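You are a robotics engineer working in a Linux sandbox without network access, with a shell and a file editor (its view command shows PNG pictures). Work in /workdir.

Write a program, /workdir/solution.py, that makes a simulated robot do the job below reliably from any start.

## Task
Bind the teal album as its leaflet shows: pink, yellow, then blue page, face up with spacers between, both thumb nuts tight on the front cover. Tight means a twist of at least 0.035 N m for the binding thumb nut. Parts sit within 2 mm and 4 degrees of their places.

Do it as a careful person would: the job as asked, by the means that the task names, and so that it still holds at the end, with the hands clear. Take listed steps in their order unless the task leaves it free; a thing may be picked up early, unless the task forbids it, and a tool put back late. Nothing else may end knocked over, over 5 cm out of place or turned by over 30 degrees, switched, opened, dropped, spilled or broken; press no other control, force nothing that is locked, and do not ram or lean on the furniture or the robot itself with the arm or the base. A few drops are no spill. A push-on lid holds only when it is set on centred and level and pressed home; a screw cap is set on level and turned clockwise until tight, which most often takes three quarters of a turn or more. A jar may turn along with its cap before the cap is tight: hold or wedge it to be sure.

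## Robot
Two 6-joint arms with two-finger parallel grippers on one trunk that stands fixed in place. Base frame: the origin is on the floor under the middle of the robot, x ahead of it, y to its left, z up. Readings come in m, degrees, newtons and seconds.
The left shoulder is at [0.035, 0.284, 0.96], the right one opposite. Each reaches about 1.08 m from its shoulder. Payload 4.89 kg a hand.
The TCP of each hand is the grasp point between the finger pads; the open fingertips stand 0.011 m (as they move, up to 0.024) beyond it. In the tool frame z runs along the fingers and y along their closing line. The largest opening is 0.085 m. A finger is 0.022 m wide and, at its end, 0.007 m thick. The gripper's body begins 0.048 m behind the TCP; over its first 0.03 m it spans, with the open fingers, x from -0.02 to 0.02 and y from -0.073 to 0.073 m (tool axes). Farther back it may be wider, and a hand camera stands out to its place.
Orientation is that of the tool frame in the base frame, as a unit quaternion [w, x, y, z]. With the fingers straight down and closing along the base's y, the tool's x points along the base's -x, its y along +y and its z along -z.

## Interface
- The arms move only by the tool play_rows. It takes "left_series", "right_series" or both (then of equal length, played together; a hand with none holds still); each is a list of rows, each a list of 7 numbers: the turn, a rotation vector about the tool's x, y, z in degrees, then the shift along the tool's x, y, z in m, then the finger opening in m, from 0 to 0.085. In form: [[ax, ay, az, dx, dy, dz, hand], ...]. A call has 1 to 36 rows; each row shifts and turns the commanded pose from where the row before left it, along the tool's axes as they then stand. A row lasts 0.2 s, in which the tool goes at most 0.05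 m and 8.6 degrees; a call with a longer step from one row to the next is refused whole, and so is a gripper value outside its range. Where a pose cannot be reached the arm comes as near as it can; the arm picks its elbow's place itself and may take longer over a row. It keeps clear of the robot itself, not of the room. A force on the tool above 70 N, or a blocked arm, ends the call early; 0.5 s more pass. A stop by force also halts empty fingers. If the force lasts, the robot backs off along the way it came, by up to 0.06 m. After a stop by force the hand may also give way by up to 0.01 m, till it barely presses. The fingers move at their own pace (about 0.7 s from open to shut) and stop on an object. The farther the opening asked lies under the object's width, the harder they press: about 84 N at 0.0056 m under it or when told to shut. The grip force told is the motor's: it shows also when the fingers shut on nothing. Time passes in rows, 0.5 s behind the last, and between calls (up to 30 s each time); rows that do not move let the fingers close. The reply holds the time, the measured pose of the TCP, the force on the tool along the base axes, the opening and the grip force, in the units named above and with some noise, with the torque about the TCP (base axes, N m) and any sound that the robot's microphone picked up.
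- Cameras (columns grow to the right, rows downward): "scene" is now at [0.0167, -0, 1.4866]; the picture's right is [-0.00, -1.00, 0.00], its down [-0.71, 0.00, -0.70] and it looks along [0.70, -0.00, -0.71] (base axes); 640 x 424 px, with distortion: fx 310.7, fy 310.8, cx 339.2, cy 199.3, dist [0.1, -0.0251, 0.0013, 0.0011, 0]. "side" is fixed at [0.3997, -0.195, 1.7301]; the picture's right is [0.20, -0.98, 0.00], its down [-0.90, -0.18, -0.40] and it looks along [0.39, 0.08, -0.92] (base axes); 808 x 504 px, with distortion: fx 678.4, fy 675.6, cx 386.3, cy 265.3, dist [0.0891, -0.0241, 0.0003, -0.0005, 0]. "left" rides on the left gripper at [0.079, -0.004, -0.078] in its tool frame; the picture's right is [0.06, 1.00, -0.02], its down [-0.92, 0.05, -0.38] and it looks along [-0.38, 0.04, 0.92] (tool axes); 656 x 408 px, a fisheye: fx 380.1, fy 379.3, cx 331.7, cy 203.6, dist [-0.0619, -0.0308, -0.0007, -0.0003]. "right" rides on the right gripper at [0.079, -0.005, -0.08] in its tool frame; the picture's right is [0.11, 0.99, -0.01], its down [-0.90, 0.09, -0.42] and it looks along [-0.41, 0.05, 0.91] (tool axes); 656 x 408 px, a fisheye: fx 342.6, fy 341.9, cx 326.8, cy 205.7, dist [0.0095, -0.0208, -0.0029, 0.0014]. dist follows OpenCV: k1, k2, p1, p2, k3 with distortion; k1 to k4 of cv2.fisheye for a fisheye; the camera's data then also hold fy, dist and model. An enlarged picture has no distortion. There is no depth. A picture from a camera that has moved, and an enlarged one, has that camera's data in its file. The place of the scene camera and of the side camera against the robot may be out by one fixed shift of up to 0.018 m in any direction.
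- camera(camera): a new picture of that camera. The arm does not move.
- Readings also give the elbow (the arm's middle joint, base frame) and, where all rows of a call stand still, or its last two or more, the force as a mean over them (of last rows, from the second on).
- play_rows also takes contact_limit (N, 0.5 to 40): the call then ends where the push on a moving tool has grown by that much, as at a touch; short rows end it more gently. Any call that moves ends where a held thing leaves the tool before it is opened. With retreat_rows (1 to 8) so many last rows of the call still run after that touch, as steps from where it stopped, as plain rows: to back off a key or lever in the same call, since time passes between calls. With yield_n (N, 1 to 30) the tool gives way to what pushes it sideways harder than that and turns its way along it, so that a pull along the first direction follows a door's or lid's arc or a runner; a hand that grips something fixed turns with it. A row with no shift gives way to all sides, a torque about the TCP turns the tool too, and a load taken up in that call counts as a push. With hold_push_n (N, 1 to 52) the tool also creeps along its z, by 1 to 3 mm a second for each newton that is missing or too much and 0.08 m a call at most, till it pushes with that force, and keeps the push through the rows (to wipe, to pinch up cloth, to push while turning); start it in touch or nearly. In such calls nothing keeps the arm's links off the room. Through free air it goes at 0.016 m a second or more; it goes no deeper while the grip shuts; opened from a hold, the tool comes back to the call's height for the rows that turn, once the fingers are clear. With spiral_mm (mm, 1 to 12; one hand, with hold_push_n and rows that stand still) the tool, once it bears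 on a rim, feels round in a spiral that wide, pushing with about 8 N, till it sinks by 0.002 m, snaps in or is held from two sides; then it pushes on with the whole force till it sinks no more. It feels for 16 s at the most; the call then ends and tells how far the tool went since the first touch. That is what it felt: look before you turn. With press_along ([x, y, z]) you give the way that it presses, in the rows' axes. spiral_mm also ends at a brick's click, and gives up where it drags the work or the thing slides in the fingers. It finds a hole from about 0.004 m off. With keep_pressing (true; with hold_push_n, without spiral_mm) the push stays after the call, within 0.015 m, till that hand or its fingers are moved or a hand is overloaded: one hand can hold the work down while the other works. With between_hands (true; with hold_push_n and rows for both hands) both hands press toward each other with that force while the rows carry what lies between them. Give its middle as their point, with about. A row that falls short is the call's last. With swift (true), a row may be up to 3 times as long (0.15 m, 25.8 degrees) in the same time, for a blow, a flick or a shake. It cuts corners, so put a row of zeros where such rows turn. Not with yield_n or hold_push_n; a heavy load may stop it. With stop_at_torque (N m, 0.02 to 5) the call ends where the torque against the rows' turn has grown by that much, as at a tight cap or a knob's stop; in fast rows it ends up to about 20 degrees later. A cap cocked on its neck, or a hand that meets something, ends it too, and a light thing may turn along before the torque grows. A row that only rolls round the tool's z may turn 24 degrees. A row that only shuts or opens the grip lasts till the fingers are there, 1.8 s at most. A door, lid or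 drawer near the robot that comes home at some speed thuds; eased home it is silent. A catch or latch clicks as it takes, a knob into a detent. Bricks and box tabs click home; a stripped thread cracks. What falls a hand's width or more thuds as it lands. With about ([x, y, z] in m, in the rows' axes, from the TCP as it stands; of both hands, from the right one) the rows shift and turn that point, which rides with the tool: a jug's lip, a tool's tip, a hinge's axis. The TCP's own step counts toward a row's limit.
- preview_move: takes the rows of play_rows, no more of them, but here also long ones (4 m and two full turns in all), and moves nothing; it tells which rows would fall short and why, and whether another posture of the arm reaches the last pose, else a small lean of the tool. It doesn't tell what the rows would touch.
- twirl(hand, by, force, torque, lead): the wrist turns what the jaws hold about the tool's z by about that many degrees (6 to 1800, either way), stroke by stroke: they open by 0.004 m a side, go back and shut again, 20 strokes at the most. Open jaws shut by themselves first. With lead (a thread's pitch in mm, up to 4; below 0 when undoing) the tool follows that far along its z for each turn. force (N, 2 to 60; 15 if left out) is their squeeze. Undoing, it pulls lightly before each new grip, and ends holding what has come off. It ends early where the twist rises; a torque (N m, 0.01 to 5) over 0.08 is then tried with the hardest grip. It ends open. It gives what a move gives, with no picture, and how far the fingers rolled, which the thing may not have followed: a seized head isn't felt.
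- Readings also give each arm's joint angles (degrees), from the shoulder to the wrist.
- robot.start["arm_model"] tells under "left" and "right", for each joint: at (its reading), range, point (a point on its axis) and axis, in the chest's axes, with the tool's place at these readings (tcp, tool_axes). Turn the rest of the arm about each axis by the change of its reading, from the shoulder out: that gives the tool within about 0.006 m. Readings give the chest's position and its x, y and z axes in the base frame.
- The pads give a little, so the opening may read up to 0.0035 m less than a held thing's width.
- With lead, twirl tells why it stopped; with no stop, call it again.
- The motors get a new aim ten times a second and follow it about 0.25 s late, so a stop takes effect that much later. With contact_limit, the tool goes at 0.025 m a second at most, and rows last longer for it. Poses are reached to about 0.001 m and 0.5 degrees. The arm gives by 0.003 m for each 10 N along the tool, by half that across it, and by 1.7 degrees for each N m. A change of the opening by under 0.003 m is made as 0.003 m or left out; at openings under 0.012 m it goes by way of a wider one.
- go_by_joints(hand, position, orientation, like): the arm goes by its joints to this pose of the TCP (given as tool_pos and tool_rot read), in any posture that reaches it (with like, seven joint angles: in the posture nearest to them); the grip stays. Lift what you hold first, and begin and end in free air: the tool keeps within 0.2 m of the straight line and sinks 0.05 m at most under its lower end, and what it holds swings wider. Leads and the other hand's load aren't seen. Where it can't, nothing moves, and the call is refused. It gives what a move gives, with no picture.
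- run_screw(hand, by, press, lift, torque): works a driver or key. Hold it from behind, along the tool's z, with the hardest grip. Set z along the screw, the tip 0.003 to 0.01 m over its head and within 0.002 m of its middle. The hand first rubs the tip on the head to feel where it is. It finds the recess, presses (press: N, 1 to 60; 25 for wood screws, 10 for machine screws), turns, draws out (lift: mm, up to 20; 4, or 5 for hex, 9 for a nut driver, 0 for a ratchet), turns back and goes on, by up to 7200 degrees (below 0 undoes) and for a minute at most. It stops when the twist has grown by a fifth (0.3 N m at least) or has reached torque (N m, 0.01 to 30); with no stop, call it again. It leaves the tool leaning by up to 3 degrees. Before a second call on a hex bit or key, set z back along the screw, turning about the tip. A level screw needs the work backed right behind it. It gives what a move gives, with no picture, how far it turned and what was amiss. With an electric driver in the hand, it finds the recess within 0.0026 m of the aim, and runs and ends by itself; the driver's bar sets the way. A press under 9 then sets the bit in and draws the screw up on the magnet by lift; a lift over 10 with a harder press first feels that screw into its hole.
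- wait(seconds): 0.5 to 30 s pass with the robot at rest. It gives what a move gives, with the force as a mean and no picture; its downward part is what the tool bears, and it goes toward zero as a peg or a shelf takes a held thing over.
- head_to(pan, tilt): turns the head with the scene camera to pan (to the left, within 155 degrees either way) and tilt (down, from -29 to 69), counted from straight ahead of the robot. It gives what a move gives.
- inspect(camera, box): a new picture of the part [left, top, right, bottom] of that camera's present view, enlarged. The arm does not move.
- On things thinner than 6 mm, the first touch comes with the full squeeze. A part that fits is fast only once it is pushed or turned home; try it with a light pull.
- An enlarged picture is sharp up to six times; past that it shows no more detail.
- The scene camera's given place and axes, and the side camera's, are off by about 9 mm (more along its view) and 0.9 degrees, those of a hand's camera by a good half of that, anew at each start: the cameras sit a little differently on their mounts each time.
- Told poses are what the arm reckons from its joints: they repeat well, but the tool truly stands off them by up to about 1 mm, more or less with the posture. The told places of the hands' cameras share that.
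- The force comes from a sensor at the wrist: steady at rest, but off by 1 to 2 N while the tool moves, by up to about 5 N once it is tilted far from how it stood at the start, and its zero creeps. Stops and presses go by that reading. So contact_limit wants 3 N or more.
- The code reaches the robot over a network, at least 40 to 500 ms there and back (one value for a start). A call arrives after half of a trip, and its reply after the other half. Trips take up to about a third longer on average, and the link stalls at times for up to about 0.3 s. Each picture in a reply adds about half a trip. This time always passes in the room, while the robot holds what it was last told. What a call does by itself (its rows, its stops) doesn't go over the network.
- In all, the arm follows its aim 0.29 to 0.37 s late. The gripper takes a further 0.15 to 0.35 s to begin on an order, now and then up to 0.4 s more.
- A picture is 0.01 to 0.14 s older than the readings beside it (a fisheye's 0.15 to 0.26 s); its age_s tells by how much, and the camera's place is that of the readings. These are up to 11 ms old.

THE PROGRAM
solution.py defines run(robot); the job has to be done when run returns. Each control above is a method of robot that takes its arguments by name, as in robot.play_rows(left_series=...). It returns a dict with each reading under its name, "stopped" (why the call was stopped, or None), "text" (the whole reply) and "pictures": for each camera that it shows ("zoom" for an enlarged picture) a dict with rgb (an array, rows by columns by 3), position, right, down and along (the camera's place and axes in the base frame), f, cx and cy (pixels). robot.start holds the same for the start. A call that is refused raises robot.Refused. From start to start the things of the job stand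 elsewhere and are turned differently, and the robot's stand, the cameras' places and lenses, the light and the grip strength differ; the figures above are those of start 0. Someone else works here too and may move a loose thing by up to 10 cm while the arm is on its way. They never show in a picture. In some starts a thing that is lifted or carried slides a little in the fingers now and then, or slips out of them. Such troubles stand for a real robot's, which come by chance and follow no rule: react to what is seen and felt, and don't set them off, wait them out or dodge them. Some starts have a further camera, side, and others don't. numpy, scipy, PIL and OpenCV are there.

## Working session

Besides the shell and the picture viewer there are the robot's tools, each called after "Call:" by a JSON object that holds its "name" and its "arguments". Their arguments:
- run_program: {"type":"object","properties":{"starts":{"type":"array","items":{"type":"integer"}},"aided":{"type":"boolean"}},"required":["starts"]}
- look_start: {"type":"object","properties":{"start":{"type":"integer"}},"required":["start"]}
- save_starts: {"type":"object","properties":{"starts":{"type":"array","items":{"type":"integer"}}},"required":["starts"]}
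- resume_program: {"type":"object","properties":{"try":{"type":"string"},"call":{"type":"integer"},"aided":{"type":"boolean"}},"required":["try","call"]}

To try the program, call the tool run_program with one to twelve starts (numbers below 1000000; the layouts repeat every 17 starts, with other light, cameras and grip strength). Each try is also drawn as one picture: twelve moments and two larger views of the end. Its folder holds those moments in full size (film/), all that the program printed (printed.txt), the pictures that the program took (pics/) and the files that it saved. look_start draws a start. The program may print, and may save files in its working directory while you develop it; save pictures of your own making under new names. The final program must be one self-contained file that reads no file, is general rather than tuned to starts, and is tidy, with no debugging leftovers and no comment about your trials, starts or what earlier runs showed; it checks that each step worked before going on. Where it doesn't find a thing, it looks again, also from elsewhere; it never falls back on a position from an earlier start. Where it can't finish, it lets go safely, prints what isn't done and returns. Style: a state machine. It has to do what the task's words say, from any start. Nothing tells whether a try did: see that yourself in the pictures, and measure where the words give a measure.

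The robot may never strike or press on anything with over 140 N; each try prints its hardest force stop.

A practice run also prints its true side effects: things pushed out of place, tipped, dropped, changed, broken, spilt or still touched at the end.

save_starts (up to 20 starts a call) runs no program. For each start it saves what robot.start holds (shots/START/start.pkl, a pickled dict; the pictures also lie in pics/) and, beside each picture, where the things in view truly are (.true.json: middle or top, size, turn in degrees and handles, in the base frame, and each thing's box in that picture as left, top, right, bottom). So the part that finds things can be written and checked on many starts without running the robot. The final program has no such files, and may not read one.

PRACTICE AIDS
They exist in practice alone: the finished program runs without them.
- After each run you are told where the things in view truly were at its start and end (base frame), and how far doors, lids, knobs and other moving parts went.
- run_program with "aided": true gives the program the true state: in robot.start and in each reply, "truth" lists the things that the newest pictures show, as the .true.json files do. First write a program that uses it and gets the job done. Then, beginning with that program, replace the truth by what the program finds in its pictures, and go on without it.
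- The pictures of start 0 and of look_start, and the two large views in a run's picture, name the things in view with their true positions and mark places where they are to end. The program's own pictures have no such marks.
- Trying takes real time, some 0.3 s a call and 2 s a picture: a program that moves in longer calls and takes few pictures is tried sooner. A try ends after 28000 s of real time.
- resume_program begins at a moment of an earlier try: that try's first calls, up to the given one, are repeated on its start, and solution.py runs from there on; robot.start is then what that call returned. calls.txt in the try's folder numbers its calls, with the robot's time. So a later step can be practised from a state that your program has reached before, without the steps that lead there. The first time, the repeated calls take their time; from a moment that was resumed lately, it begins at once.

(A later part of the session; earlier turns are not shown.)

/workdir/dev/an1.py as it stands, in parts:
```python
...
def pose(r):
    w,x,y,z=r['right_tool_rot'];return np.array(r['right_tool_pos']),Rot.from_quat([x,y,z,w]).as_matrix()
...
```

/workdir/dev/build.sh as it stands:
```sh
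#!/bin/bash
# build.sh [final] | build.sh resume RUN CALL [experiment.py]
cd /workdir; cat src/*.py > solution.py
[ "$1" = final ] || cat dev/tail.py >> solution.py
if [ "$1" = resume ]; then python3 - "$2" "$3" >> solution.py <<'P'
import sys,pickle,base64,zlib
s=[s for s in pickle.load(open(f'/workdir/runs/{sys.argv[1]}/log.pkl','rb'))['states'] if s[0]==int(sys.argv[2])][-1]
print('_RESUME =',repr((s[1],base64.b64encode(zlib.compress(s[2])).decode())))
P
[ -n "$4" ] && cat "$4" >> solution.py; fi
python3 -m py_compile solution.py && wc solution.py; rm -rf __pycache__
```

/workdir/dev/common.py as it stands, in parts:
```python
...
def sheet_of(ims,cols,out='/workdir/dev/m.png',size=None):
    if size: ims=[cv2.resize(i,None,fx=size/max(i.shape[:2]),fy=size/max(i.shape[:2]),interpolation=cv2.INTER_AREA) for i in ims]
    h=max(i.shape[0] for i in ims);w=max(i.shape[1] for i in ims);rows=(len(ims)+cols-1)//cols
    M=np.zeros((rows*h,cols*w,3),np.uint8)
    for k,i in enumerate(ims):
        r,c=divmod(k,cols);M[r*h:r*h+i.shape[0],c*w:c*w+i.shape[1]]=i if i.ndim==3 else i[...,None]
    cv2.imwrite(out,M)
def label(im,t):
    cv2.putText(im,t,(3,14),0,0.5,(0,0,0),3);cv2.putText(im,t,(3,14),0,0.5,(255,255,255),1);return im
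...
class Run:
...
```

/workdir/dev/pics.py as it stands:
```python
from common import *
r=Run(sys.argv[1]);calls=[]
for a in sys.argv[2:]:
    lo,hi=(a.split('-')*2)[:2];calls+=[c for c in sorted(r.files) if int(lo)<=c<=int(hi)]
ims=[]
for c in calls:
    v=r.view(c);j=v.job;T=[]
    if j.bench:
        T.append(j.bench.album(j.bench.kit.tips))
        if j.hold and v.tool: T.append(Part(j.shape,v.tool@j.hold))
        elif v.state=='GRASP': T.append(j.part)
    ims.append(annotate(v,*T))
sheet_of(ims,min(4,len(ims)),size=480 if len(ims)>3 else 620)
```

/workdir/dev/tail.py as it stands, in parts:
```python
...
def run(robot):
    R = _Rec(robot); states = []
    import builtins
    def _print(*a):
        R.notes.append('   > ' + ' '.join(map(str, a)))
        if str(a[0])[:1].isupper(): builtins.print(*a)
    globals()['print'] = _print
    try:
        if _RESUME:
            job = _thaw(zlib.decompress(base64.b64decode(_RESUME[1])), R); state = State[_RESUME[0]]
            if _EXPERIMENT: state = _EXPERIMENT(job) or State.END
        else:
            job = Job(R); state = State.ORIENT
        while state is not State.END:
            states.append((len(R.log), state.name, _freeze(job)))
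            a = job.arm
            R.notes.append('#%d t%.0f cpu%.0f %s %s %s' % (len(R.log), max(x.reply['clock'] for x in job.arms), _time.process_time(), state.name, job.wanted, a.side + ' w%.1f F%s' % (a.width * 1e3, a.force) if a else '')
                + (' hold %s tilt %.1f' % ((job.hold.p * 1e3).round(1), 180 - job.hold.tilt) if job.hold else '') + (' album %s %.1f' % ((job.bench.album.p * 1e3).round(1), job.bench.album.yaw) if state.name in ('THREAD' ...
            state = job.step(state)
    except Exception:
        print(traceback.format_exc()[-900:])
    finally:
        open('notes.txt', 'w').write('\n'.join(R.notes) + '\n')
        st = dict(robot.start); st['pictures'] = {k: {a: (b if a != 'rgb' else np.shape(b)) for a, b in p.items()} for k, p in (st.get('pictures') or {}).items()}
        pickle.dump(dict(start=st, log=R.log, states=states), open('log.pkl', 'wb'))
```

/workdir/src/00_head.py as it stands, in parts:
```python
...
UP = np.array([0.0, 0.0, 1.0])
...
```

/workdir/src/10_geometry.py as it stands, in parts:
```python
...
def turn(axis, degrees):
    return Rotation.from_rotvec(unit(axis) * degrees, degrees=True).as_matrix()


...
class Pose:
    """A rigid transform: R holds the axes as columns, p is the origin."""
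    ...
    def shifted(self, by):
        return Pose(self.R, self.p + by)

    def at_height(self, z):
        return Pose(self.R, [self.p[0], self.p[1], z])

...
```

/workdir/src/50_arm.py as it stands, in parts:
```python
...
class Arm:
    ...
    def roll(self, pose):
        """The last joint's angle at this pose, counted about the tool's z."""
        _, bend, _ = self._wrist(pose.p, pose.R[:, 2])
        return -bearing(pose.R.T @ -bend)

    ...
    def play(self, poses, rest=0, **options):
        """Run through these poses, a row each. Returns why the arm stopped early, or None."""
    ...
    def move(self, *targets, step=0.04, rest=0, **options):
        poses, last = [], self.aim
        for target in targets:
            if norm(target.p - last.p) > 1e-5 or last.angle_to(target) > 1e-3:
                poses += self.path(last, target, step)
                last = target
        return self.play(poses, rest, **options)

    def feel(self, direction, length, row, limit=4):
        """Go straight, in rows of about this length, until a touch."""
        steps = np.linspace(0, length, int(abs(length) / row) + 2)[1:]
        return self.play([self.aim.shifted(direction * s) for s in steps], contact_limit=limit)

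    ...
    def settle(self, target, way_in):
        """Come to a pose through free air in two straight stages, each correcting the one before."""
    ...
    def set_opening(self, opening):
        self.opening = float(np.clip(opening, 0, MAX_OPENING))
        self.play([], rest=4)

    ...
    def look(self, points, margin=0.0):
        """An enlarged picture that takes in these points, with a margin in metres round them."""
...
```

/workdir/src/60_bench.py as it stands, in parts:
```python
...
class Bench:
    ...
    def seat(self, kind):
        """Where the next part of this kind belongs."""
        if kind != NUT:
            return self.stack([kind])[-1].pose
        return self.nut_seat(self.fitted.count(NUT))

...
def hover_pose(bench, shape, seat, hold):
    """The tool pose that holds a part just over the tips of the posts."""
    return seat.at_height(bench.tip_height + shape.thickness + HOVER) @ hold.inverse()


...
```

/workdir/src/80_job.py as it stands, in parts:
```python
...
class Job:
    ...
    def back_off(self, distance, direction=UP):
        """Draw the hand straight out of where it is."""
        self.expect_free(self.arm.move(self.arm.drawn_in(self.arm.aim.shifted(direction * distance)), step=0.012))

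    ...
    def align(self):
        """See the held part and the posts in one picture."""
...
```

Call:
{"name": "run_program", "arguments": {"starts": [13,19,14]}}

```text
start 13: the program ran to its end; ended at 701 s after 303 calls; force stops 0; side effects: the hand isn't clear of al spacer1; picture: runs/015_start13/film.png
truly, at the start (base frame, m): spacer strip middle [0.448, 0.147, 0.746], turned 87.0 degrees; pink album page middle [0.837, -0.206, 0.749], turned -44.0 degrees; spacer strip middle [0.529, 0.218, 0.746], turned -5.0 degrees; yellow album page middle [0.502, -0.025, 0.749], turned -47.0 degrees; spacer strip middle [0.809, -0.434, 0.748], turned 17.0 degrees; blue album page middle [0.59, 0.058, 0.749], turned -50.0 degrees; spacer strip middle [0.963, -0.316, 0.746], turned 84.0 degrees; album front cover middle [0.744, -0.269, 0.75], turned 134.0 degrees; binding thumb nut middle [0.563, -0.152, 0.75], turned -81.0 degrees; binding thumb nut middle [0.622, -0.205, 0.75], turned -139.0 degrees; album parts board middle [0.67, -0.116, 0.741], turned -47.0 degrees; album back cover middle [0.688, -0.101, 0.77], turned -47.0 degrees; album leaflet middle [0.888, 0.063, 0.871], turned -46.0 degrees
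truly, at the end (base frame, m): spacer strip middle [0.649, -0.06, 0.751], turned 131.0 degrees; pink album page middle [0.683, -0.1, 0.76], turned -50.0 degrees; spacer strip middle [0.649, -0.06, 0.78], turned -50.0 degrees; yellow album page middle [0.682, -0.1, 0.769], turned -50.0 degrees; spacer strip middle [0.649, -0.06, 0.77], turned 130.0 degrees; blue album page middle [0.683, -0.1, 0.779], turned -50.0 degrees; spacer strip middle [0.649, -0.06, 0.761], turned 130.0 degrees; album front cover middle [0.685, -0.101, 0.789], turned -49.0 degrees; binding thumb nut middle [0.67, -0.043, 0.798], turned 172.0 degrees; binding thumb nut middle [0.622, -0.205, 0.75], turned -139.0 degrees; album back cover middle [0.684, -0.102, 0.77], turned -50.0 degrees; album parts board middle [0.67, -0.116, 0.741], turned -47.0 degrees; album leaflet middle [0.888, 0.063, 0.871], turned -46.0 degrees
GRASP, front cover: it is no longer between the fingers
CHOOSE, front cover: it is not where it was seen

start 19: the program ran to its end; ended at 643 s after 290 calls; force stops 0; side effects: the hand isn't clear of al nut0; picture: runs/015_start19/film.png
truly, at the start (base frame, m): spacer strip middle [0.381, 0.309, 0.753], turned -128.0 degrees; pink album page middle [0.832, 0.047, 0.756], turned -37.0 degrees; spacer strip middle [0.436, 0.42, 0.75], turned -87.0 degrees; yellow album page middle [0.485, 0.179, 0.756], turned -40.0 degrees; spacer strip middle [0.824, -0.173, 0.755], turned -125.0 degrees; blue album page middle [0.562, 0.272, 0.756], turned -43.0 degrees; spacer strip middle [0.876, -0.158, 0.753], turned -125.0 degrees; album front cover middle [0.743, -0.04, 0.757], turned 139.0 degrees; binding thumb nut middle [0.561, 0.056, 0.757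], turned -69.0 degrees; binding thumb nut middle [0.607, 0.005, 0.757], turned 86.0 degrees; album leaflet middle [0.853, 0.327, 0.879], turned -42.0 degrees; album parts board middle [0.659, 0.113, 0.749], turned -40.0 degrees; album back cover middle [0.675, 0.129, 0.776], turned -40.0 degrees; phrase stamp leaflet middle [1.077, 0.427, 0.879], turned -40.0 degrees
truly, at the end (base frame, m): spacer strip middle [0.634, 0.165, 0.767], turned -44.0 degrees; pink album page middle [0.67, 0.13, 0.766], turned -44.0 degrees; spacer strip middle [0.634, 0.165, 0.758], turned -45.0 degrees; yellow album page middle [0.67, 0.13, 0.776], turned -44.0 degrees; spacer strip middle [0.634, 0.164, 0.777], turned -44.0 degrees; blue album page middle [0.67, 0.13, 0.785], turned -44.0 degrees; spacer strip middle [0.634, 0.165, 0.786], turned -44.0 degrees; album front cover middle [0.671, 0.128, 0.795], turned -44.0 degrees; binding thumb nut middle [0.653, 0.183, 0.802], turned -167.0 degrees; binding thumb nut middle [0.607, 0.005, 0.757], turned 86.0 degrees; album back cover middle [0.671, 0.128, 0.776], turned -45.0 degrees; album parts board middle [0.659, 0.113, 0.749], turned -40.0 degrees; album leaflet middle [0.853, 0.327, 0.879], turned -42.0 degrees; pink pizza box right side middle [0.719, 0.211, 0.387], turned to -0.0 degrees (shut 90.0, open 0.0); pink pizza box right front ear middle [0.637, 0.28, 0.387], turned to -0.0 degrees (shut 90.0, open 0.0)
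truly, parts that move: pink pizza box right side turns from 90 (shut) to 0 (open) degrees: -0 at the start, -0 to -0 on the way, -0 at the end; pink pizza box right front ear turns from 90 (shut) to 0 (open) degrees: -0 at the start, -0 to -0 on the way, -0 at the end

start 14: the program ran to its end; ended at 697 s after 299 calls; force stops 0; side effects: the hand isn't clear of al front; picture: runs/015_start14/film.png
truly, at the start (base frame, m): spacer strip middle [0.356, 0.049, 0.744], turned -163.0 degrees; pink album page middle [0.845, -0.225, 0.747], turned -46.0 degrees; spacer strip middle [0.503, 0.097, 0.746], turned 126.0 degrees; yellow album page middle [0.514, -0.041, 0.747], turned -49.0 degrees; spacer strip middle [0.835, -0.389, 0.746], turned -114.0 degrees; blue album page middle [0.612, 0.044, 0.747], turned -52.0 degrees; spacer strip middle [0.953, -0.296, 0.746], turned 29.0 degrees; album front cover middle [0.745, -0.289, 0.748], turned -46.0 degrees; binding thumb nut middle [0.593, -0.177, 0.748], turned -104.0 degrees; binding thumb nut middle [0.632, -0.21, 0.748], turned 171.0 degrees; album parts board middle [0.68, -0.133, 0.739], turned -49.0 degrees
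truly, at the end (base frame, m): spacer strip middle [0.662, -0.078, 0.749], turned -48.0 degrees; pink album page middle [0.697, -0.117, 0.758], turned -48.0 degrees; spacer strip middle [0.662, -0.077, 0.759], turned 132.0 degrees; yellow album page middle [0.698, -0.117, 0.768], turned -48.0 degrees; spacer strip middle [0.662, -0.078, 0.779], turned -48.0 degrees; blue album page middle [0.697, -0.118, 0.778], turned -48.0 degrees; spacer strip middle [0.662, -0.078, 0.769], turned 132.0 degrees; album front cover middle [0.699, -0.119, 0.788], turned -48.0 degrees; binding thumb nut middle [0.566, -0.104, 0.748], turned -114.0 degrees; binding thumb nut middle [0.682, -0.059, 0.797], turned 65.0 degrees; album back cover middle [0.699, -0.119, 0.768], turned -48.0 degrees; album parts board middle [0.68, -0.133, 0.739], turned -49.0 degrees; album leaflet middle [0.91, 0.033, 0.869], turned -54.0 degrees; yellow t-shirt middle [0.399, 0.723, 0.739], its own corners (two of the hem, then the upper outer ends) [[0.343, 0.474, 0.738], [0.146, 0.702, 0.739], [0.325, 0.963, 0.74], [0.627, 0.615, 0.74]], the middle of its top edge [0.535, 0.841, 0.738], 100% lying open
GRASP, thumb nut: it is no longer between the fingers
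CHOOSE, thumb nut: it is not where it was seen
```

```bash
cd /workdir && for s in 13 19 14; do echo == $s; grep -E "THREAD|rub|rise" runs/015_start$s/notes.txt | sed -e 's/np.float64//g' -e 's/.*THREAD \(.*\) [lr][a-z]* w.*album/\n\1/' -e 's/\(\.[0-9][0-9]\)[0-9]*/\1/g' -e 's/   > //' | tr '\n' ' ' | fold -w 4000; echo; sed -n '/SCREW/,$p' runs/015_start$s/notes.txt; done; cd dev; python3 pics.py 015_start19 270-290
```

```text
== 13
 spacer [651.  -62.  747.2] -46.7 rub 0.00 -0.2 rise [-0.1 -0.1] ((1.0), (0.48)) rub 0.00 -0.4 rise [-0.1 -0.1] ((0.98), (0.48))  pink page [651.4 -61.7 747.8] -46.5 rub 0.00 0.1 rise [-0.  0.] ((1.0), (0.58)) rub 0.00 -0.3 rise [-0.  0.] ((1.0), (0.58))  spacer [651.2 -61.9 748. ] -46.4 rub 0.00 -0.1 rise [-0.1 -0.1] ((0.95), (0.5)) rub 0.00 -0.2 rise [-0.1 -0.1] ((0.98), (0.49))  yellow page [650.7 -62.5 747.4] -46.6 rub 0.00 -0.0 rise [-0.1  0.3] ((0.99), (0.58)) rub 0.00 -0.0 rise [-0.1  0.3] ((1.0), (0.58))  spacer [650.9 -62.4 748.1] -46.8 rub 0.00 -0.1 rise [-0.2 -0.3] ((1.0), (0.48)) rub 0.00 -0.2 rise [-0.2 -0.3] ((1.0), (0.48))  blue page [650.1 -62.6 747.2] -46.5 rub 0.00 -0.4 rise [-0.3  0.4] ((1.0), (0.59)) rub 0.00 -0.3 rise [-0.2  0.4] ((1.0), (0.59))  spacer [650.  -63.2 747.2] -46.0 rub 0.00 0.1 rise [-0.1 -0.1] ((1.0), (0.53)) rub 0.00 0.2 rise [-0.1 -0.1] ((1.0), (0.53))  front cover [650.8 -62.3 747.9] -46.4 rub 0.00 -0.6 rise [-0.4  0.6] ((1.0), (0.58)) rub 0.00 -0.2 rise [-0.  0.] ((1.0), (0.58)) 
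#292 t658 cpu25 SCREW thumb nut right w15.6 F[-0.67  0.16 -0.35] hold [-0.5 -0.1 16.6] tilt 0.1 album [650.3 -62.2 748.4] -46.2
   > x hold [-0.49099205 -0.09919996 16.63588891] 179.89352925689954 seat below tip -8.728536209386073
   > h [-0.2  0.6  3.8 -2.7  0.1] [-0.76  0.    0.11] [-0.03 -0.11  0.01] 0.0156 80.2 662.9 ["right joints allow a turn about the tool's z of: [170.0, -170.0]"]
   #296 play_rows stopped: stopped in row 12 (right hand): the force on the tool changed by as much as was asked; the commanded pose now lies on the row's line, as far along as the tool got
   > f [-0.2 -0.2 -3.9 -2.8  0.2] [-1.  -0.2  0.3] [ 0.07 -0.15  0.02] 0.0156 79.4 666.0 ["right joints allow a turn about the tool's z of: [170.0, -170.0]", "stopped in row 12 (right hand): the force on the tool changed by as much as was asked; the commanded pose now lies on the row's line, as far along as the tool got"]
   > t [-0.1 -0.6 -4.  37.4  0.1] [-1.1  -0.47  2.71] [ 0.01 -0.12  0.01] 0.0156 79.6 668.2 ["right joints allow a turn about the tool's z of: [130.0, -210.0]"]
   > t [-0.4 -0.7 -4.1 77.5  0.1] [-1.38 -0.86  2.79] [ 0.05 -0.12  0.01] 0.0156 80.1 670.3 ["right joints allow a turn about the tool's z of: [90.0, -250.0]"]
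   > t [-9.000e-01 -6.000e-01 -4.200e+00  1.174e+02  1.000e-01] [-1.24 -0.3   3.77] [ 0.03 -0.12  0.02] 0.0156 79.9 672.7 ["right joints allow a turn about the tool's z of: [50.0, -290.0]"]
   #302 twirl stopped: None
   > w [ -0.2   0.6  -4.5 117.8   0.7] [-0.9  -0.21 -0.55] [ 0.03 -0.1   0.01] 0.0241 0.0 701.0 ['fingers rolled: 360.0', 'strokes: 3']
== 19
 spacer [635.  162.7 755. ] -39.7 rub 0.00 -0.3 rise [-0.5 -1. ] ((0.98), (0.5)) rub 0.00 -0.1 rise [-0.5 -0.9] ((1.0), (0.5))  pink page [635.7 162.6 755.2] -39.5 rub 0.00 -0.1 rise [-0.1  0.4] ((1.0), (0.58)) rub 0.00 0.1 rise [-0.1  0.4] ((1.0), (0.58))  spacer [636.2 162.  755.1] -39.1 rub 0.00 -0.4 rise [-0.1 -0.2] ((1.0), (0.51)) rub 0.00 -0.3 rise [ 0.5 -0.1] ((0.95), (0.51))  yellow page [636.2 162.1 755.2] -39.2 rub 0.00 0.0 rise [-0.1  0.3] ((1.0), (0.58)) rub 0.00 0.2 rise [-0.1  0.2] ((1.0), (0.58))  spacer [637.  162.2 755.2] -39.2 rub 0.00 -0.2 rise [-0.6 -1.1] ((1.0), (0.46)) rub 0.00 -0.5 rise [-0.5 -0.9] ((1.0), (0.47))  blue page [636.3 162.4 754.9] -38.9 rub 0.00 0.0 rise [-0.3  0.4] ((1.0), (0.59)) rub 0.00 -0.3 rise [-0.3  0.4] ((1.0), (0.59))  spacer [636.7 161.8 754.8] -38.8 rub 0.00 -0.0 rise [-1.  -0.5] ((0.98), (0.47)) rub 0.00 -0.1 rise [-0.6 -0.3] ((0.96), (0.47))  front cover [636.6 162.  755. ] -38.8 rub 0.00 -0.5 rise [-0.1  0.2] ((1.0), (0.56)) rub 0.00 -0.0 rise [-0.1  0.2] ((1.0), (0.56)) 
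#279 t602 cpu23 SCREW thumb nut left w14.3 F[-0.2   0.21 -0.11] hold [-0.6  0.1 16.1] tilt 0.5 album [636.2 162.2 755.1] -38.9
   > x hold [-0.59626925  0.10198088 16.13192515] 179.52901734600164 seat below tip -8.313393488529886
   > h [ -0.    0.    3.9 -10.9   0.1] [-0.24 -0.07  0.46] [ 0.   -0.04  0.05] 0.0143 35.4 606.5 ["left joints allow a turn about the tool's z of: [180.0, -160.0]"]
   #283 play_rows stopped: stopped in row 11 (left hand): the force on the tool changed by as much as was asked; the commanded pose now lies on the row's line, as far along as the tool got
   > f [ -0.2  -0.2  -3.7 -10.9   0.1] [-0.1 -0.1  0.5] [-0.01 -0.07  0.03] 0.0143 36.6 609.4 ["left joints allow a turn about the tool's z of: [180.0, -160.0]", "stopped in row 11 (left hand): the force on the tool changed by as much as was asked; the commanded pose now lies on the row's line, as far along as the tool got"]
   > t [-0.2 -0.4 -3.8 29.3  0.2] [-0.54  0.05  2.95] [ 0.05 -0.07  0.04] 0.0143 35.5 611.5 ["left joints allow a turn about the tool's z of: [140.0, -200.0]"]
   > t [-0.3 -0.5 -3.8 69.4  0.6] [-0.54  0.13  3.04] [-0.01 -0.18  0.04] 0.0143 35.5 613.5 ["left joints allow a turn about the tool's z of: [100.0, -240.0]"]
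   > t [ -0.5  -0.8  -4.  109.2   0.7] [-0.71  0.08  2.98] [ 0.   -0.1   0.03] 0.0143 35.8 615.5 ["left joints allow a turn about the tool's z of: [60.0, -280.0]"]
   #289 twirl stopped: None
   > w [ -1.3  -1.   -4.7 109.2   1.1] [-0.74  0.11  0.35] [-0.04 -0.08  0.03] 0.0224 0.0 643.1 ['fingers rolled: 360.0', 'strokes: 3']
== 14
 spacer [663.  -76.5 745.3] -48.9 rub 0.00 -0.4 rise [-0.1 -0. ] ((0.98), (0.50)) rub 0.00 -0.2 rise [-0.1 -0.1] ((1.0), (0.50))  pink page [662.5 -76.4 745.7] -48.6 rub 0.00 -0.1 rise [-0.2  0.2] ((1.0), (0.58)) rub 0.00 -0.0 rise [-0.1  0.1] ((1.0), (0.58))  spacer [662.  -76.8 745.7] -48.6 rub 0.00 -0.9 rise [-0.3 -0.5] ((1.0), (0.45)) rub 0.00 0.5 rise [-0.3 -0.4] ((1.0), (0.46))  yellow page [662.4 -77.3 745.5] -48.5 rub 0.00 -0.1 rise [-0.1  0.2] ((1.0), (0.56)) rub 0.00 0.1 rise [-0.1  0.2] ((1.0), (0.56))  spacer [662.5 -77.6 745.5] -48.5 rub 0.00 -0.3 rise [-0.2 -0.3] ((1.0), (0.47)) rub 0.00 -0.1 rise [-0.1 -0.3] ((1.0), (0.47))  blue page [662.5 -77.4 745.4] -48.3 rub 0.00 -0.4 rise [-0.2  0.3] ((1.0), (0.57)) rub 0.00 -0.3 rise [-0.3  0.5] ((1.0), (0.57))  spacer [662.3 -77.3 745.7] -48.3 rub 0.00 -0.1 rise [-0.5 -1. ] ((1.0), (0.47)) rub 0.00 0.1 rise [-0.5 -0.9] ((1.0), (0.5))  front cover [662.3 -76.9 745.8] -48.2 rub 0.00 -0.3 rise [0.1 0.1] ((1.0), (0.57)) rub 0.00 0.5 rise [0.1 0.1] ((1.0), (0.57)) 
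#288 t652 cpu34 SCREW thumb nut right w15.7 F[ 0.38 -0.14 -0.69] hold [ 0.1  0.1 15.5] tilt 0.3 album [661.7 -77.3 745.8] -48.0
   > x hold [ 0.06421432  0.10106341 15.52196201] 179.70170677780803 seat below tip -8.909428635662797
   > h [-0.2 -0.2  3.9 -2.8  0.4] [0.38 0.02 0.44] [-0.01  0.06  0.01] 0.0157 95.6 657.4 ["right joints allow a turn about the tool's z of: [170.0, -170.0]"]
   #292 play_rows stopped: stopped in row 15 (right hand): the force on the tool changed by as much as was asked; the commanded pose now lies on the row's line, as far along as the tool got
   > f [ 0.   0.1 -2.9 -2.8  0.2] [ 0.5 -0.6 -0.2] [0.15 0.11 0.02] 0.0157 95.3 661.0 ["right joints allow a turn about the tool's z of: [170.0, -170.0]", "stopped in row 15 (right hand): the force on the tool changed by as much as was asked; the commanded pose now lies on the row's line, as far along as the tool got"]
   > t [ 0.3 -0.  -3.1 37.3  0.3] [-0.5  -0.07  2.76] [0.   0.01 0.03] 0.0157 95.5 663.8 ["right joints allow a turn about the tool's z of: [130.0, -210.0]"]
   > t [ 0.3 -0.1 -3.1 77.4  0.3] [0.25 0.03 2.54] [-0.03  0.15  0.01] 0.0157 95.1 665.8 ["right joints allow a turn about the tool's z of: [90.0, -250.0]"]
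   > t [  0.2  -0.3  -3.3 117.3   0.5] [ 0.36 -0.15  2.9 ] [-0.03  0.16  0.02] 0.0157 95.9 667.9 ["right joints allow a turn about the tool's z of: [50.0, -290.0]"]
   #298 twirl stopped: None
   > w [ 1.00e-01 -1.00e-01 -3.00e+00  1.17e+02  4.00e-01] [ 0.43 -0.03 -0.35] [0.02 0.06 0.01] 0.024 0.1 696.8 ['fingers rolled: 360.0', 'strokes: 3']
```

View /workdir/dev/m.png

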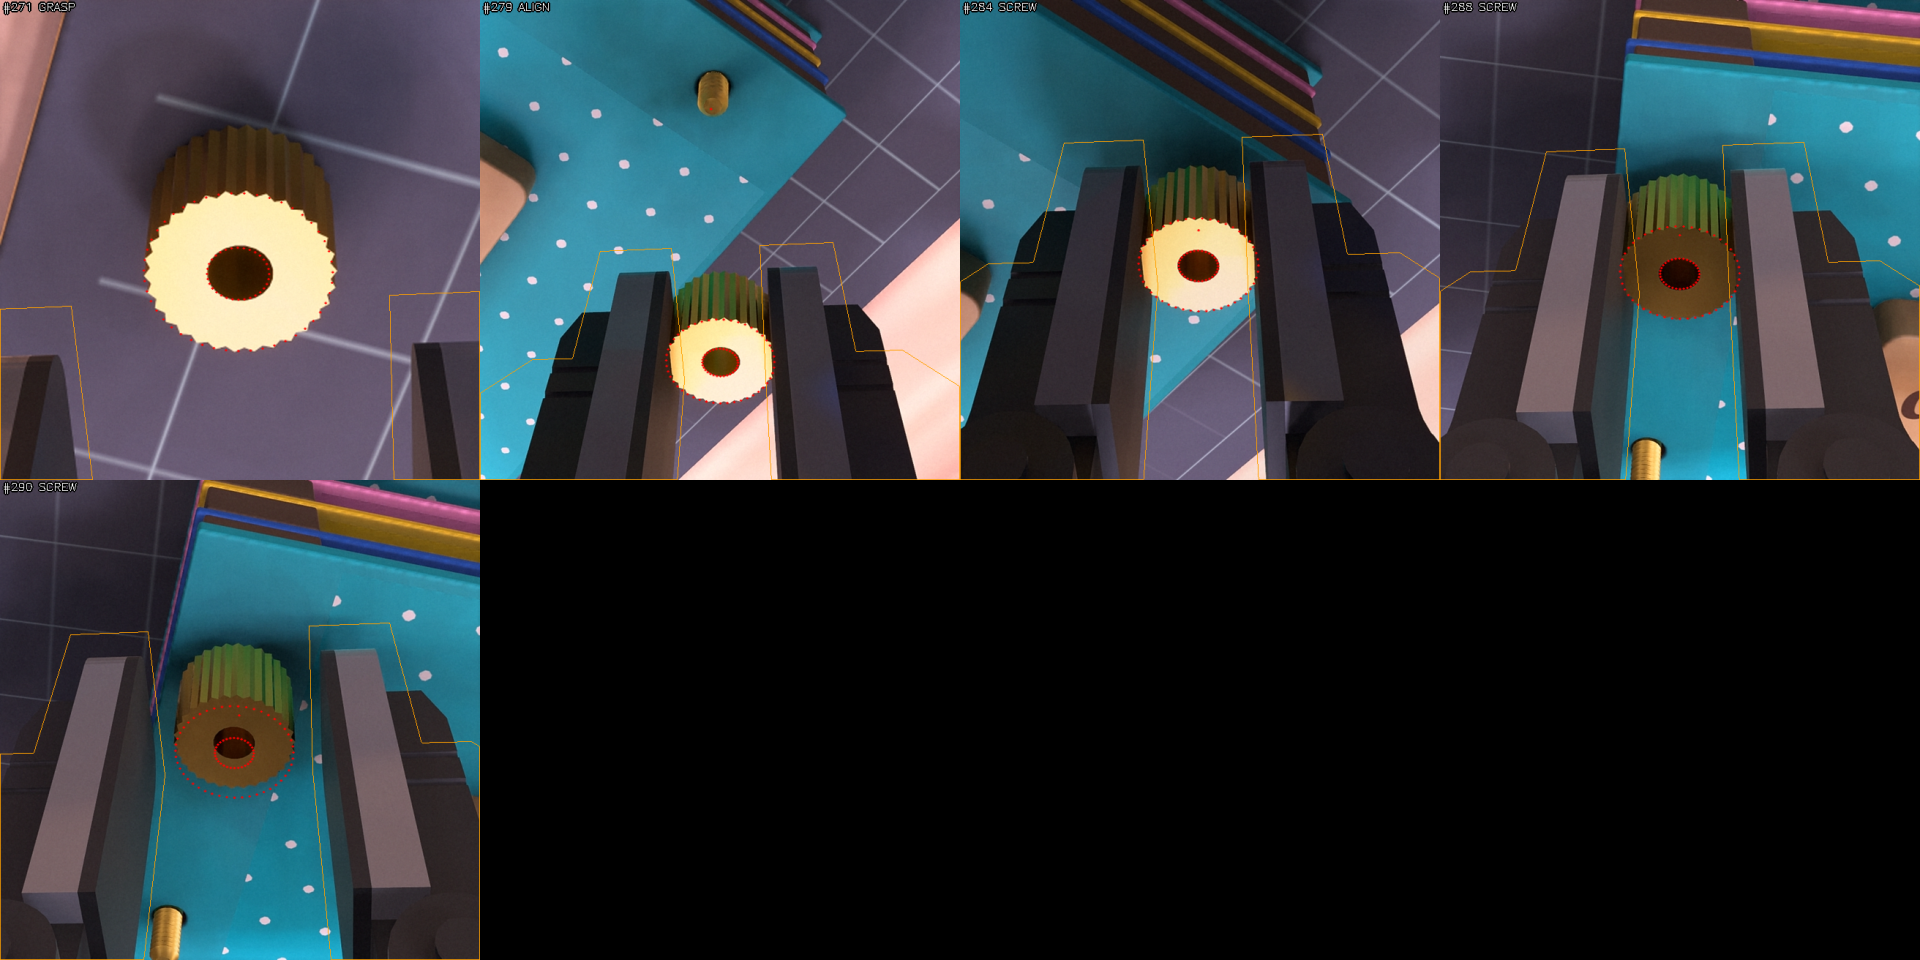

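```bash
cd /workdir && cat > dev/x2.py <<'E'
def _x(job):
    np.set_printoptions(suppress=True)
    arm,bench,shape=job.arm,job.bench,job.shape
    def rel(): 
        p=arm.pose@job.hold
        return np.r_[(p.p-job.seat.at_height(bench.tip_height+shape.thickness).p)*1e3,arm.roll(arm.pose),p.tilt].round(1)
    def say(t): print(t,rel(),arm.force,arm.torque,arm.width,arm.reply[arm.side+'_grip_force'],arm.reply['clock'],[l for l in arm.reply['text'].split('\n') if not l.startswith(('left','right','chest','head','clock','stopped'))])
    job.align()
    print('x hold',job.hold.p*1e3,job.hold.tilt,'seat below tip',(job.seat.p[2]-shape.thickness-bench.tip_height)*1e3)
    hover = hover_pose(bench, shape, job.seat, job.hold)
    arm.settle(hover,-UP*0.006); say('h')
    arm.feel(-UP,0.014,0.0008,limit=3); say('f')
    def spin(by,row,rest=0,**kw):
        n=int(abs(by)/row)+1
        return arm.play([arm.aim@Pose(turn(UP,by*k/n)) for k in range(1,n+1)],rest,**kw)
    for k in range(14):
        arm.move(arm.aim.shifted(-UP*0.0025),rest=2); say('p')
        st=spin(150-arm.roll(arm.aim),8.4,stop_at_torque=0.05); say('s')
        if st: break
        z=arm.pose.p[2]
        arm.move(arm.aim.at_height(z)); arm.set_opening(0.023); say('o')
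        spin(-140-arm.roll(arm.aim),8.4); arm.look(job.seat.p,0.03); arm.set_opening(0)
    arm.aim=arm.pose
    arm.play([],rest=4);say('r');arm.look(job.seat.p,0.03)
    arm.set_opening(0.023); say('o');arm.aim=arm.pose
    spin(-100-arm.roll(arm.aim),8.4); arm.look(job.seat.p,0.03); arm.set_opening(0); say('c')
    arm.move(arm.aim.shifted(-UP*0.004),rest=3); say('p')
    for k in range(14):
        spin(2,8,rest=3); say('t')
    arm.look(job.seat.p,0.03)
    arm.move(arm.aim.shifted(UP*0.004),rest=3); say('p');arm.set_opening(0.023);job.back_off(0.03);arm.play([],rest=3);arm.look(job.seat.p,0.03)
_EXPERIMENT=_x
E
dev/build.sh resume 015_start19 279 dev/x2.py
```

```text
  1742   9733 123020 solution.py
```

Call:
{"name": "resume_program", "arguments": {"try": "015_start19", "call": 279}}

```text
start 19: the program ran to its end; ended at 812 s after 84 calls; force stops 0; side effects: none; picture: runs/016_start19/film.png
truly, at the start (base frame, m): spacer strip middle [0.381, 0.309, 0.753], turned -128.0 degrees; pink album page middle [0.832, 0.047, 0.756], turned -37.0 degrees; spacer strip middle [0.436, 0.42, 0.75], turned -87.0 degrees; yellow album page middle [0.485, 0.179, 0.756], turned -40.0 degrees; spacer strip middle [0.824, -0.173, 0.755], turned -125.0 degrees; blue album page middle [0.562, 0.272, 0.756], turned -43.0 degrees; spacer strip middle [0.876, -0.158, 0.753], turned -125.0 degrees; album front cover middle [0.743, -0.04, 0.757], turned 139.0 degrees; binding thumb nut middle [0.561, 0.056, 0.757], turned -69.0 degrees; binding thumb nut middle [0.607, 0.005, 0.757], turned 86.0 degrees; album leaflet middle [0.853, 0.327, 0.879], turned -42.0 degrees; album parts board middle [0.659, 0.113, 0.749], turned -40.0 degrees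; album back cover middle [0.675, 0.129, 0.776], turned -40.0 degrees; phrase stamp leaflet middle [1.077, 0.427, 0.879], turned -40.0 degrees
truly, at the end (base frame, m): spacer strip middle [0.633, 0.166, 0.767], turned -48.0 degrees; pink album page middle [0.667, 0.129, 0.766], turned -48.0 degrees; spacer strip middle [0.633, 0.166, 0.758], turned -48.0 degrees; yellow album page middle [0.667, 0.129, 0.776], turned -48.0 degrees; spacer strip middle [0.633, 0.166, 0.777], turned -48.0 degrees; blue album page middle [0.666, 0.129, 0.785], turned -48.0 degrees; spacer strip middle [0.633, 0.166, 0.786], turned -48.0 degrees; album front cover middle [0.667, 0.127, 0.795], turned -48.0 degrees; binding thumb nut middle [0.653, 0.183, 0.799], turned 22.0 degrees; binding thumb nut middle [0.607, 0.005, 0.757], turned 86.0 degrees; album back cover middle [0.668, 0.127, 0.776], turned -48.0 degrees; album parts board middle [0.659, 0.113, 0.749], turned -40.0 degrees; album leaflet middle [0.853, 0.327, 0.879], turned -42.0 degrees
```

```bash
cd /workdir && cat runs/016_start19/notes.txt
```

```text
   > x hold [-0.50561069  0.07746279 16.08867178] 179.4647919503134 seat below tip -8.313393488529886
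   > h [ -0.3  -0.4   4.9 -10.8   0.3] [ 0.02 -0.52  0.22] [0.07 0.01 0.04] 0.0143 35.9 608.9 []
   #6 play_rows stopped: stopped in row 11 (left hand): the force on the tool changed by as much as was asked; the commanded pose now lies on the row's line, as far along as the tool got
   > f [ -0.4   0.2  -3.1 -10.8   0.3] [-1.1  0.   0.4] [ 0.02 -0.12  0.05] 0.0143 35.8 611.9 []
   > p [ -0.2   0.2  -3.3 -10.8   0.1] [-1.49  0.18  4.82] [-0.02  0.    0.03] 0.0143 35.9 613.2 []
   > s [ -0.7  -0.3  -3.6 149.9   0.9] [1.1 1.1 4.3] [ 0.   -0.07  0.04] 0.0143 35.6 618.0 []
   > o [ -0.9  -0.4  -3.6 149.9   1. ] [-0.14  0.18  0.21] [-0.03 -0.03  0.03] 0.0235 0.0 620.9 []
   > p [  -1.1    0.2   -3.8 -139.9    0.9] [-1.12  0.47  4.52] [-0.04  0.    0.04] 0.0148 35.9 632.1 []
   > s [ -0.8  -0.2  -4.5 149.6   0.9] [-1.4  0.2  4.9] [-0.02 -0.02  0.02] 0.0148 35.8 639.9 []
   > o [ -0.7  -0.2  -4.4 150.1   0.9] [-0.47 -0.11  0.07] [ 0.   -0.09  0.02] 0.0235 0.0 642.7 []
   > p [  -0.9    0.4   -4.9 -140.1    1.1] [-1.35  0.34  3.99] [ 0.01 -0.04  0.03] 0.0148 36.0 654.0 []
   > s [ -0.8  -0.4  -5.7 149.9   1. ] [-1.2  0.3  4.4] [-0.04 -0.06  0.04] 0.0148 35.8 661.7 []
   > o [ -0.9  -0.4  -5.8 149.9   1. ] [-0.14  0.2   0.41] [-0.06 -0.04  0.03] 0.0235 0.1 664.6 []
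   > p [  -0.9    0.5   -6.1 -140.     1.3] [-1.23  0.09  4.39] [0.02 0.   0.02] 0.0143 36.0 676.1 []
   > s [ -0.5  -0.3  -6.7 149.9   1. ] [-1.6  0.2  4.7] [-0.01 -0.14  0.02] 0.0143 36.1 683.9 []
   > o [ -0.9  -0.5  -6.7 149.9   1.1] [-0.31 -0.02 -0.02] [-0.04 -0.06  0.03] 0.0235 0.0 686.8 []
   > p [  -1.1    0.4   -7.2 -140.     1. ] [-0.96  0.01  4.14] [0.02 0.01 0.01] 0.0148 36.2 698.0 []
   > s [ -0.8  -0.3  -8.1 149.7   1.1] [-1.9  0.3  5.3] [-0.01 -0.1   0.02] 0.0143 35.2 705.8 []
   > o [ -0.6  -0.2  -8.7 150.    1. ] [-0.47  0.19  0.74] [-0.03 -0.07  0.03] 0.0235 0.0 708.5 []
   > p [  -0.9    0.5   -8.6 -140.     1.1] [-1.19  0.59  4.37] [-0.02 -0.01  0.02] 0.0148 35.4 719.8 []
   > s [ -0.9  -0.2  -9.2 149.9   0.9] [-2.   1.1  4.3] [-0.11 -0.09  0.03] 0.0148 35.8 728.3 []
   > o [ -0.8  -0.3  -9.2 150.    0.9] [-0.4   0.41 -0.09] [-0.07 -0.1   0.02] 0.0235 0.0 731.0 []
   > p [  -1.2    0.4   -9.5 -139.9    0.9] [-1.06  0.32  4.57] [0.01 0.01 0.02] 0.0143 35.6 742.4 []
   > s [ -0.7  -0.2 -10.5 149.9   0.9] [-1.6  0.2  4.8] [ 0.04 -0.05  0.02] 0.0143 35.1 751.8 []
   > o [ -1.2  -0.6 -10.8 149.9   1. ] [-0.21  0.13  0.84] [-0.02 -0.05  0.02] 0.0235 0.2 754.7 []
   > p [  -1.     0.1  -10.5 -140.1    1. ] [-1.82  0.57  6.43] [-0.03 -0.01  0.02] 0.0148 36.0 766.2 []
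   #57 play_rows stopped: stopped in row 21 (left hand): the torque grew by the amount asked; the commanded pose is now the measured one
   > s [ -0.2  -0.5 -10.8  22.2   0.4] [-0.2 -0.4  0.5] [ 0.06 -0.14  0.  ] 0.0148 35.7 772.1 []
   > r [ -0.4  -0.5 -10.7  22.2   0.3] [-0.32  0.    0.28] [ 0.01 -0.07  0.03] 0.0148 35.9 773.8 []
   > o [ -0.1  -0.5 -10.6  22.2   0.2] [-0.32 -0.12  0.13] [ 0.   -0.06  0.02] 0.0235 0.0 776.0 []
   > c [  -0.8   -0.1  -10.5 -100.1    0.8] [-0.19  0.27  0.8 ] [-0.05 -0.07  0.03] 0.0143 35.2 782.4 []
   > p [  -0.6   -0.1  -10.7 -100.1    0.8] [-2.19  0.88  9.13] [-0.05 -0.04  0.02] 0.0143 35.6 784.0 []
   > t [ -0.3  -0.1 -10.7 -98.3   0.6] [-2.39  0.6   9.1 ] [ 0.   -0.02  0.03] 0.0143 35.4 785.5 []
   > t [ -0.2   0.2 -11.1 -96.2   0.5] [-0.9  -1.3   8.94] [-0.03  0.09  0.02] 0.0143 35.5 787.1 []
   > t [ -0.4   0.1 -11.1 -94.2   0.5] [0.56 0.73 8.95] [0.03 0.01 0.02] 0.0143 35.4 788.7 []
   > t [ -0.2   0.  -11.1 -92.    0.5] [-1.52  0.19  9.23] [0.05 0.05 0.01] 0.0143 36.1 790.2 []
   > t [ -0.4   0.3 -11.1 -90.3   0.5] [ 1.27 -0.96  8.82] [-0.01  0.    0.01] 0.0143 36.1 791.7 []
   > t [ -0.2   0.2 -11.1 -88.3   0.5] [-1.92  0.38  8.97] [ 0.03 -0.03  0.02] 0.0143 35.9 793.3 []
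   > t [ -0.3   0.  -11.1 -86.1   0.5] [0.46 0.72 8.74] [ 0.04 -0.01  0.02] 0.0143 36.1 794.8 []
   > t [ -0.1   0.  -11.2 -84.2   0.5] [-1.79  0.69  8.97] [-0.02  0.02  0.03] 0.0143 35.6 796.4 []
   > t [ -0.3   0.2 -11.2 -82.2   0.5] [ 1.25 -0.8   8.69] [-0.03  0.01  0.04] 0.0143 36.5 797.9 []
   > t [ -0.1   0.2 -11.2 -80.1   0.4] [-1.85  0.83  9.52] [0.03 0.01 0.03] 0.0143 35.9 799.5 []
   > t [ -0.2   0.  -11.2 -78.2   0.5] [0.28 0.63 8.83] [ 0.05 -0.06  0.02] 0.0143 35.9 801.0 []
   > t [ -0.1   0.2 -11.2 -76.1   0.4] [-0.97 -0.26  9.09] [ 0.01 -0.05  0.03] 0.0143 35.9 802.6 []
   > t [ -0.1  -0.  -11.2 -74.2   0.5] [-0.47  0.66  8.63] [ 0.04 -0.07  0.02] 0.0143 36.2 804.1 []
   > t [ -0.1   0.3 -11.2 -72.4   0.5] [-0.55 -1.23  8.46] [-0.06 -0.01  0.03] 0.0143 35.8 805.7 []
   > p [ -0.7   0.5 -10.8 -72.4   0.5] [0.02 0.22 0.62] [-0.01  0.01  0.02] 0.0143 35.7 807.5 []
```

```bash
cd /workdir/dev && python3 pics.py 016_start19 2-90 2>&1 | tail -5
```

```text
                                 ~~~~~~~^^^^^^
  File "/workdir/dev/common.py", line 58, in state
    def state(s,call): return [x for x in s.states if x[0]<call][-1]
                              ~~~~~~~~~~~~~~~~~~~~~~~~~~~~~~~~~~^^^^
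IndexError: list index out of range
```

```bash
cd /workdir/dev && python3 - <<'E'
from common import *
r=Run('016_start19')
sheet_of([label(cv2.imread(r.files[c]),str(c)) for c in sorted(r.files)],4,size=480)
E
sed -i 's/            if _EXPERIMENT: state/            states.append((0, state.name, _freeze(job)))\n            if _EXPERIMENT: state/' tail.py
```

```text
(no output)
```

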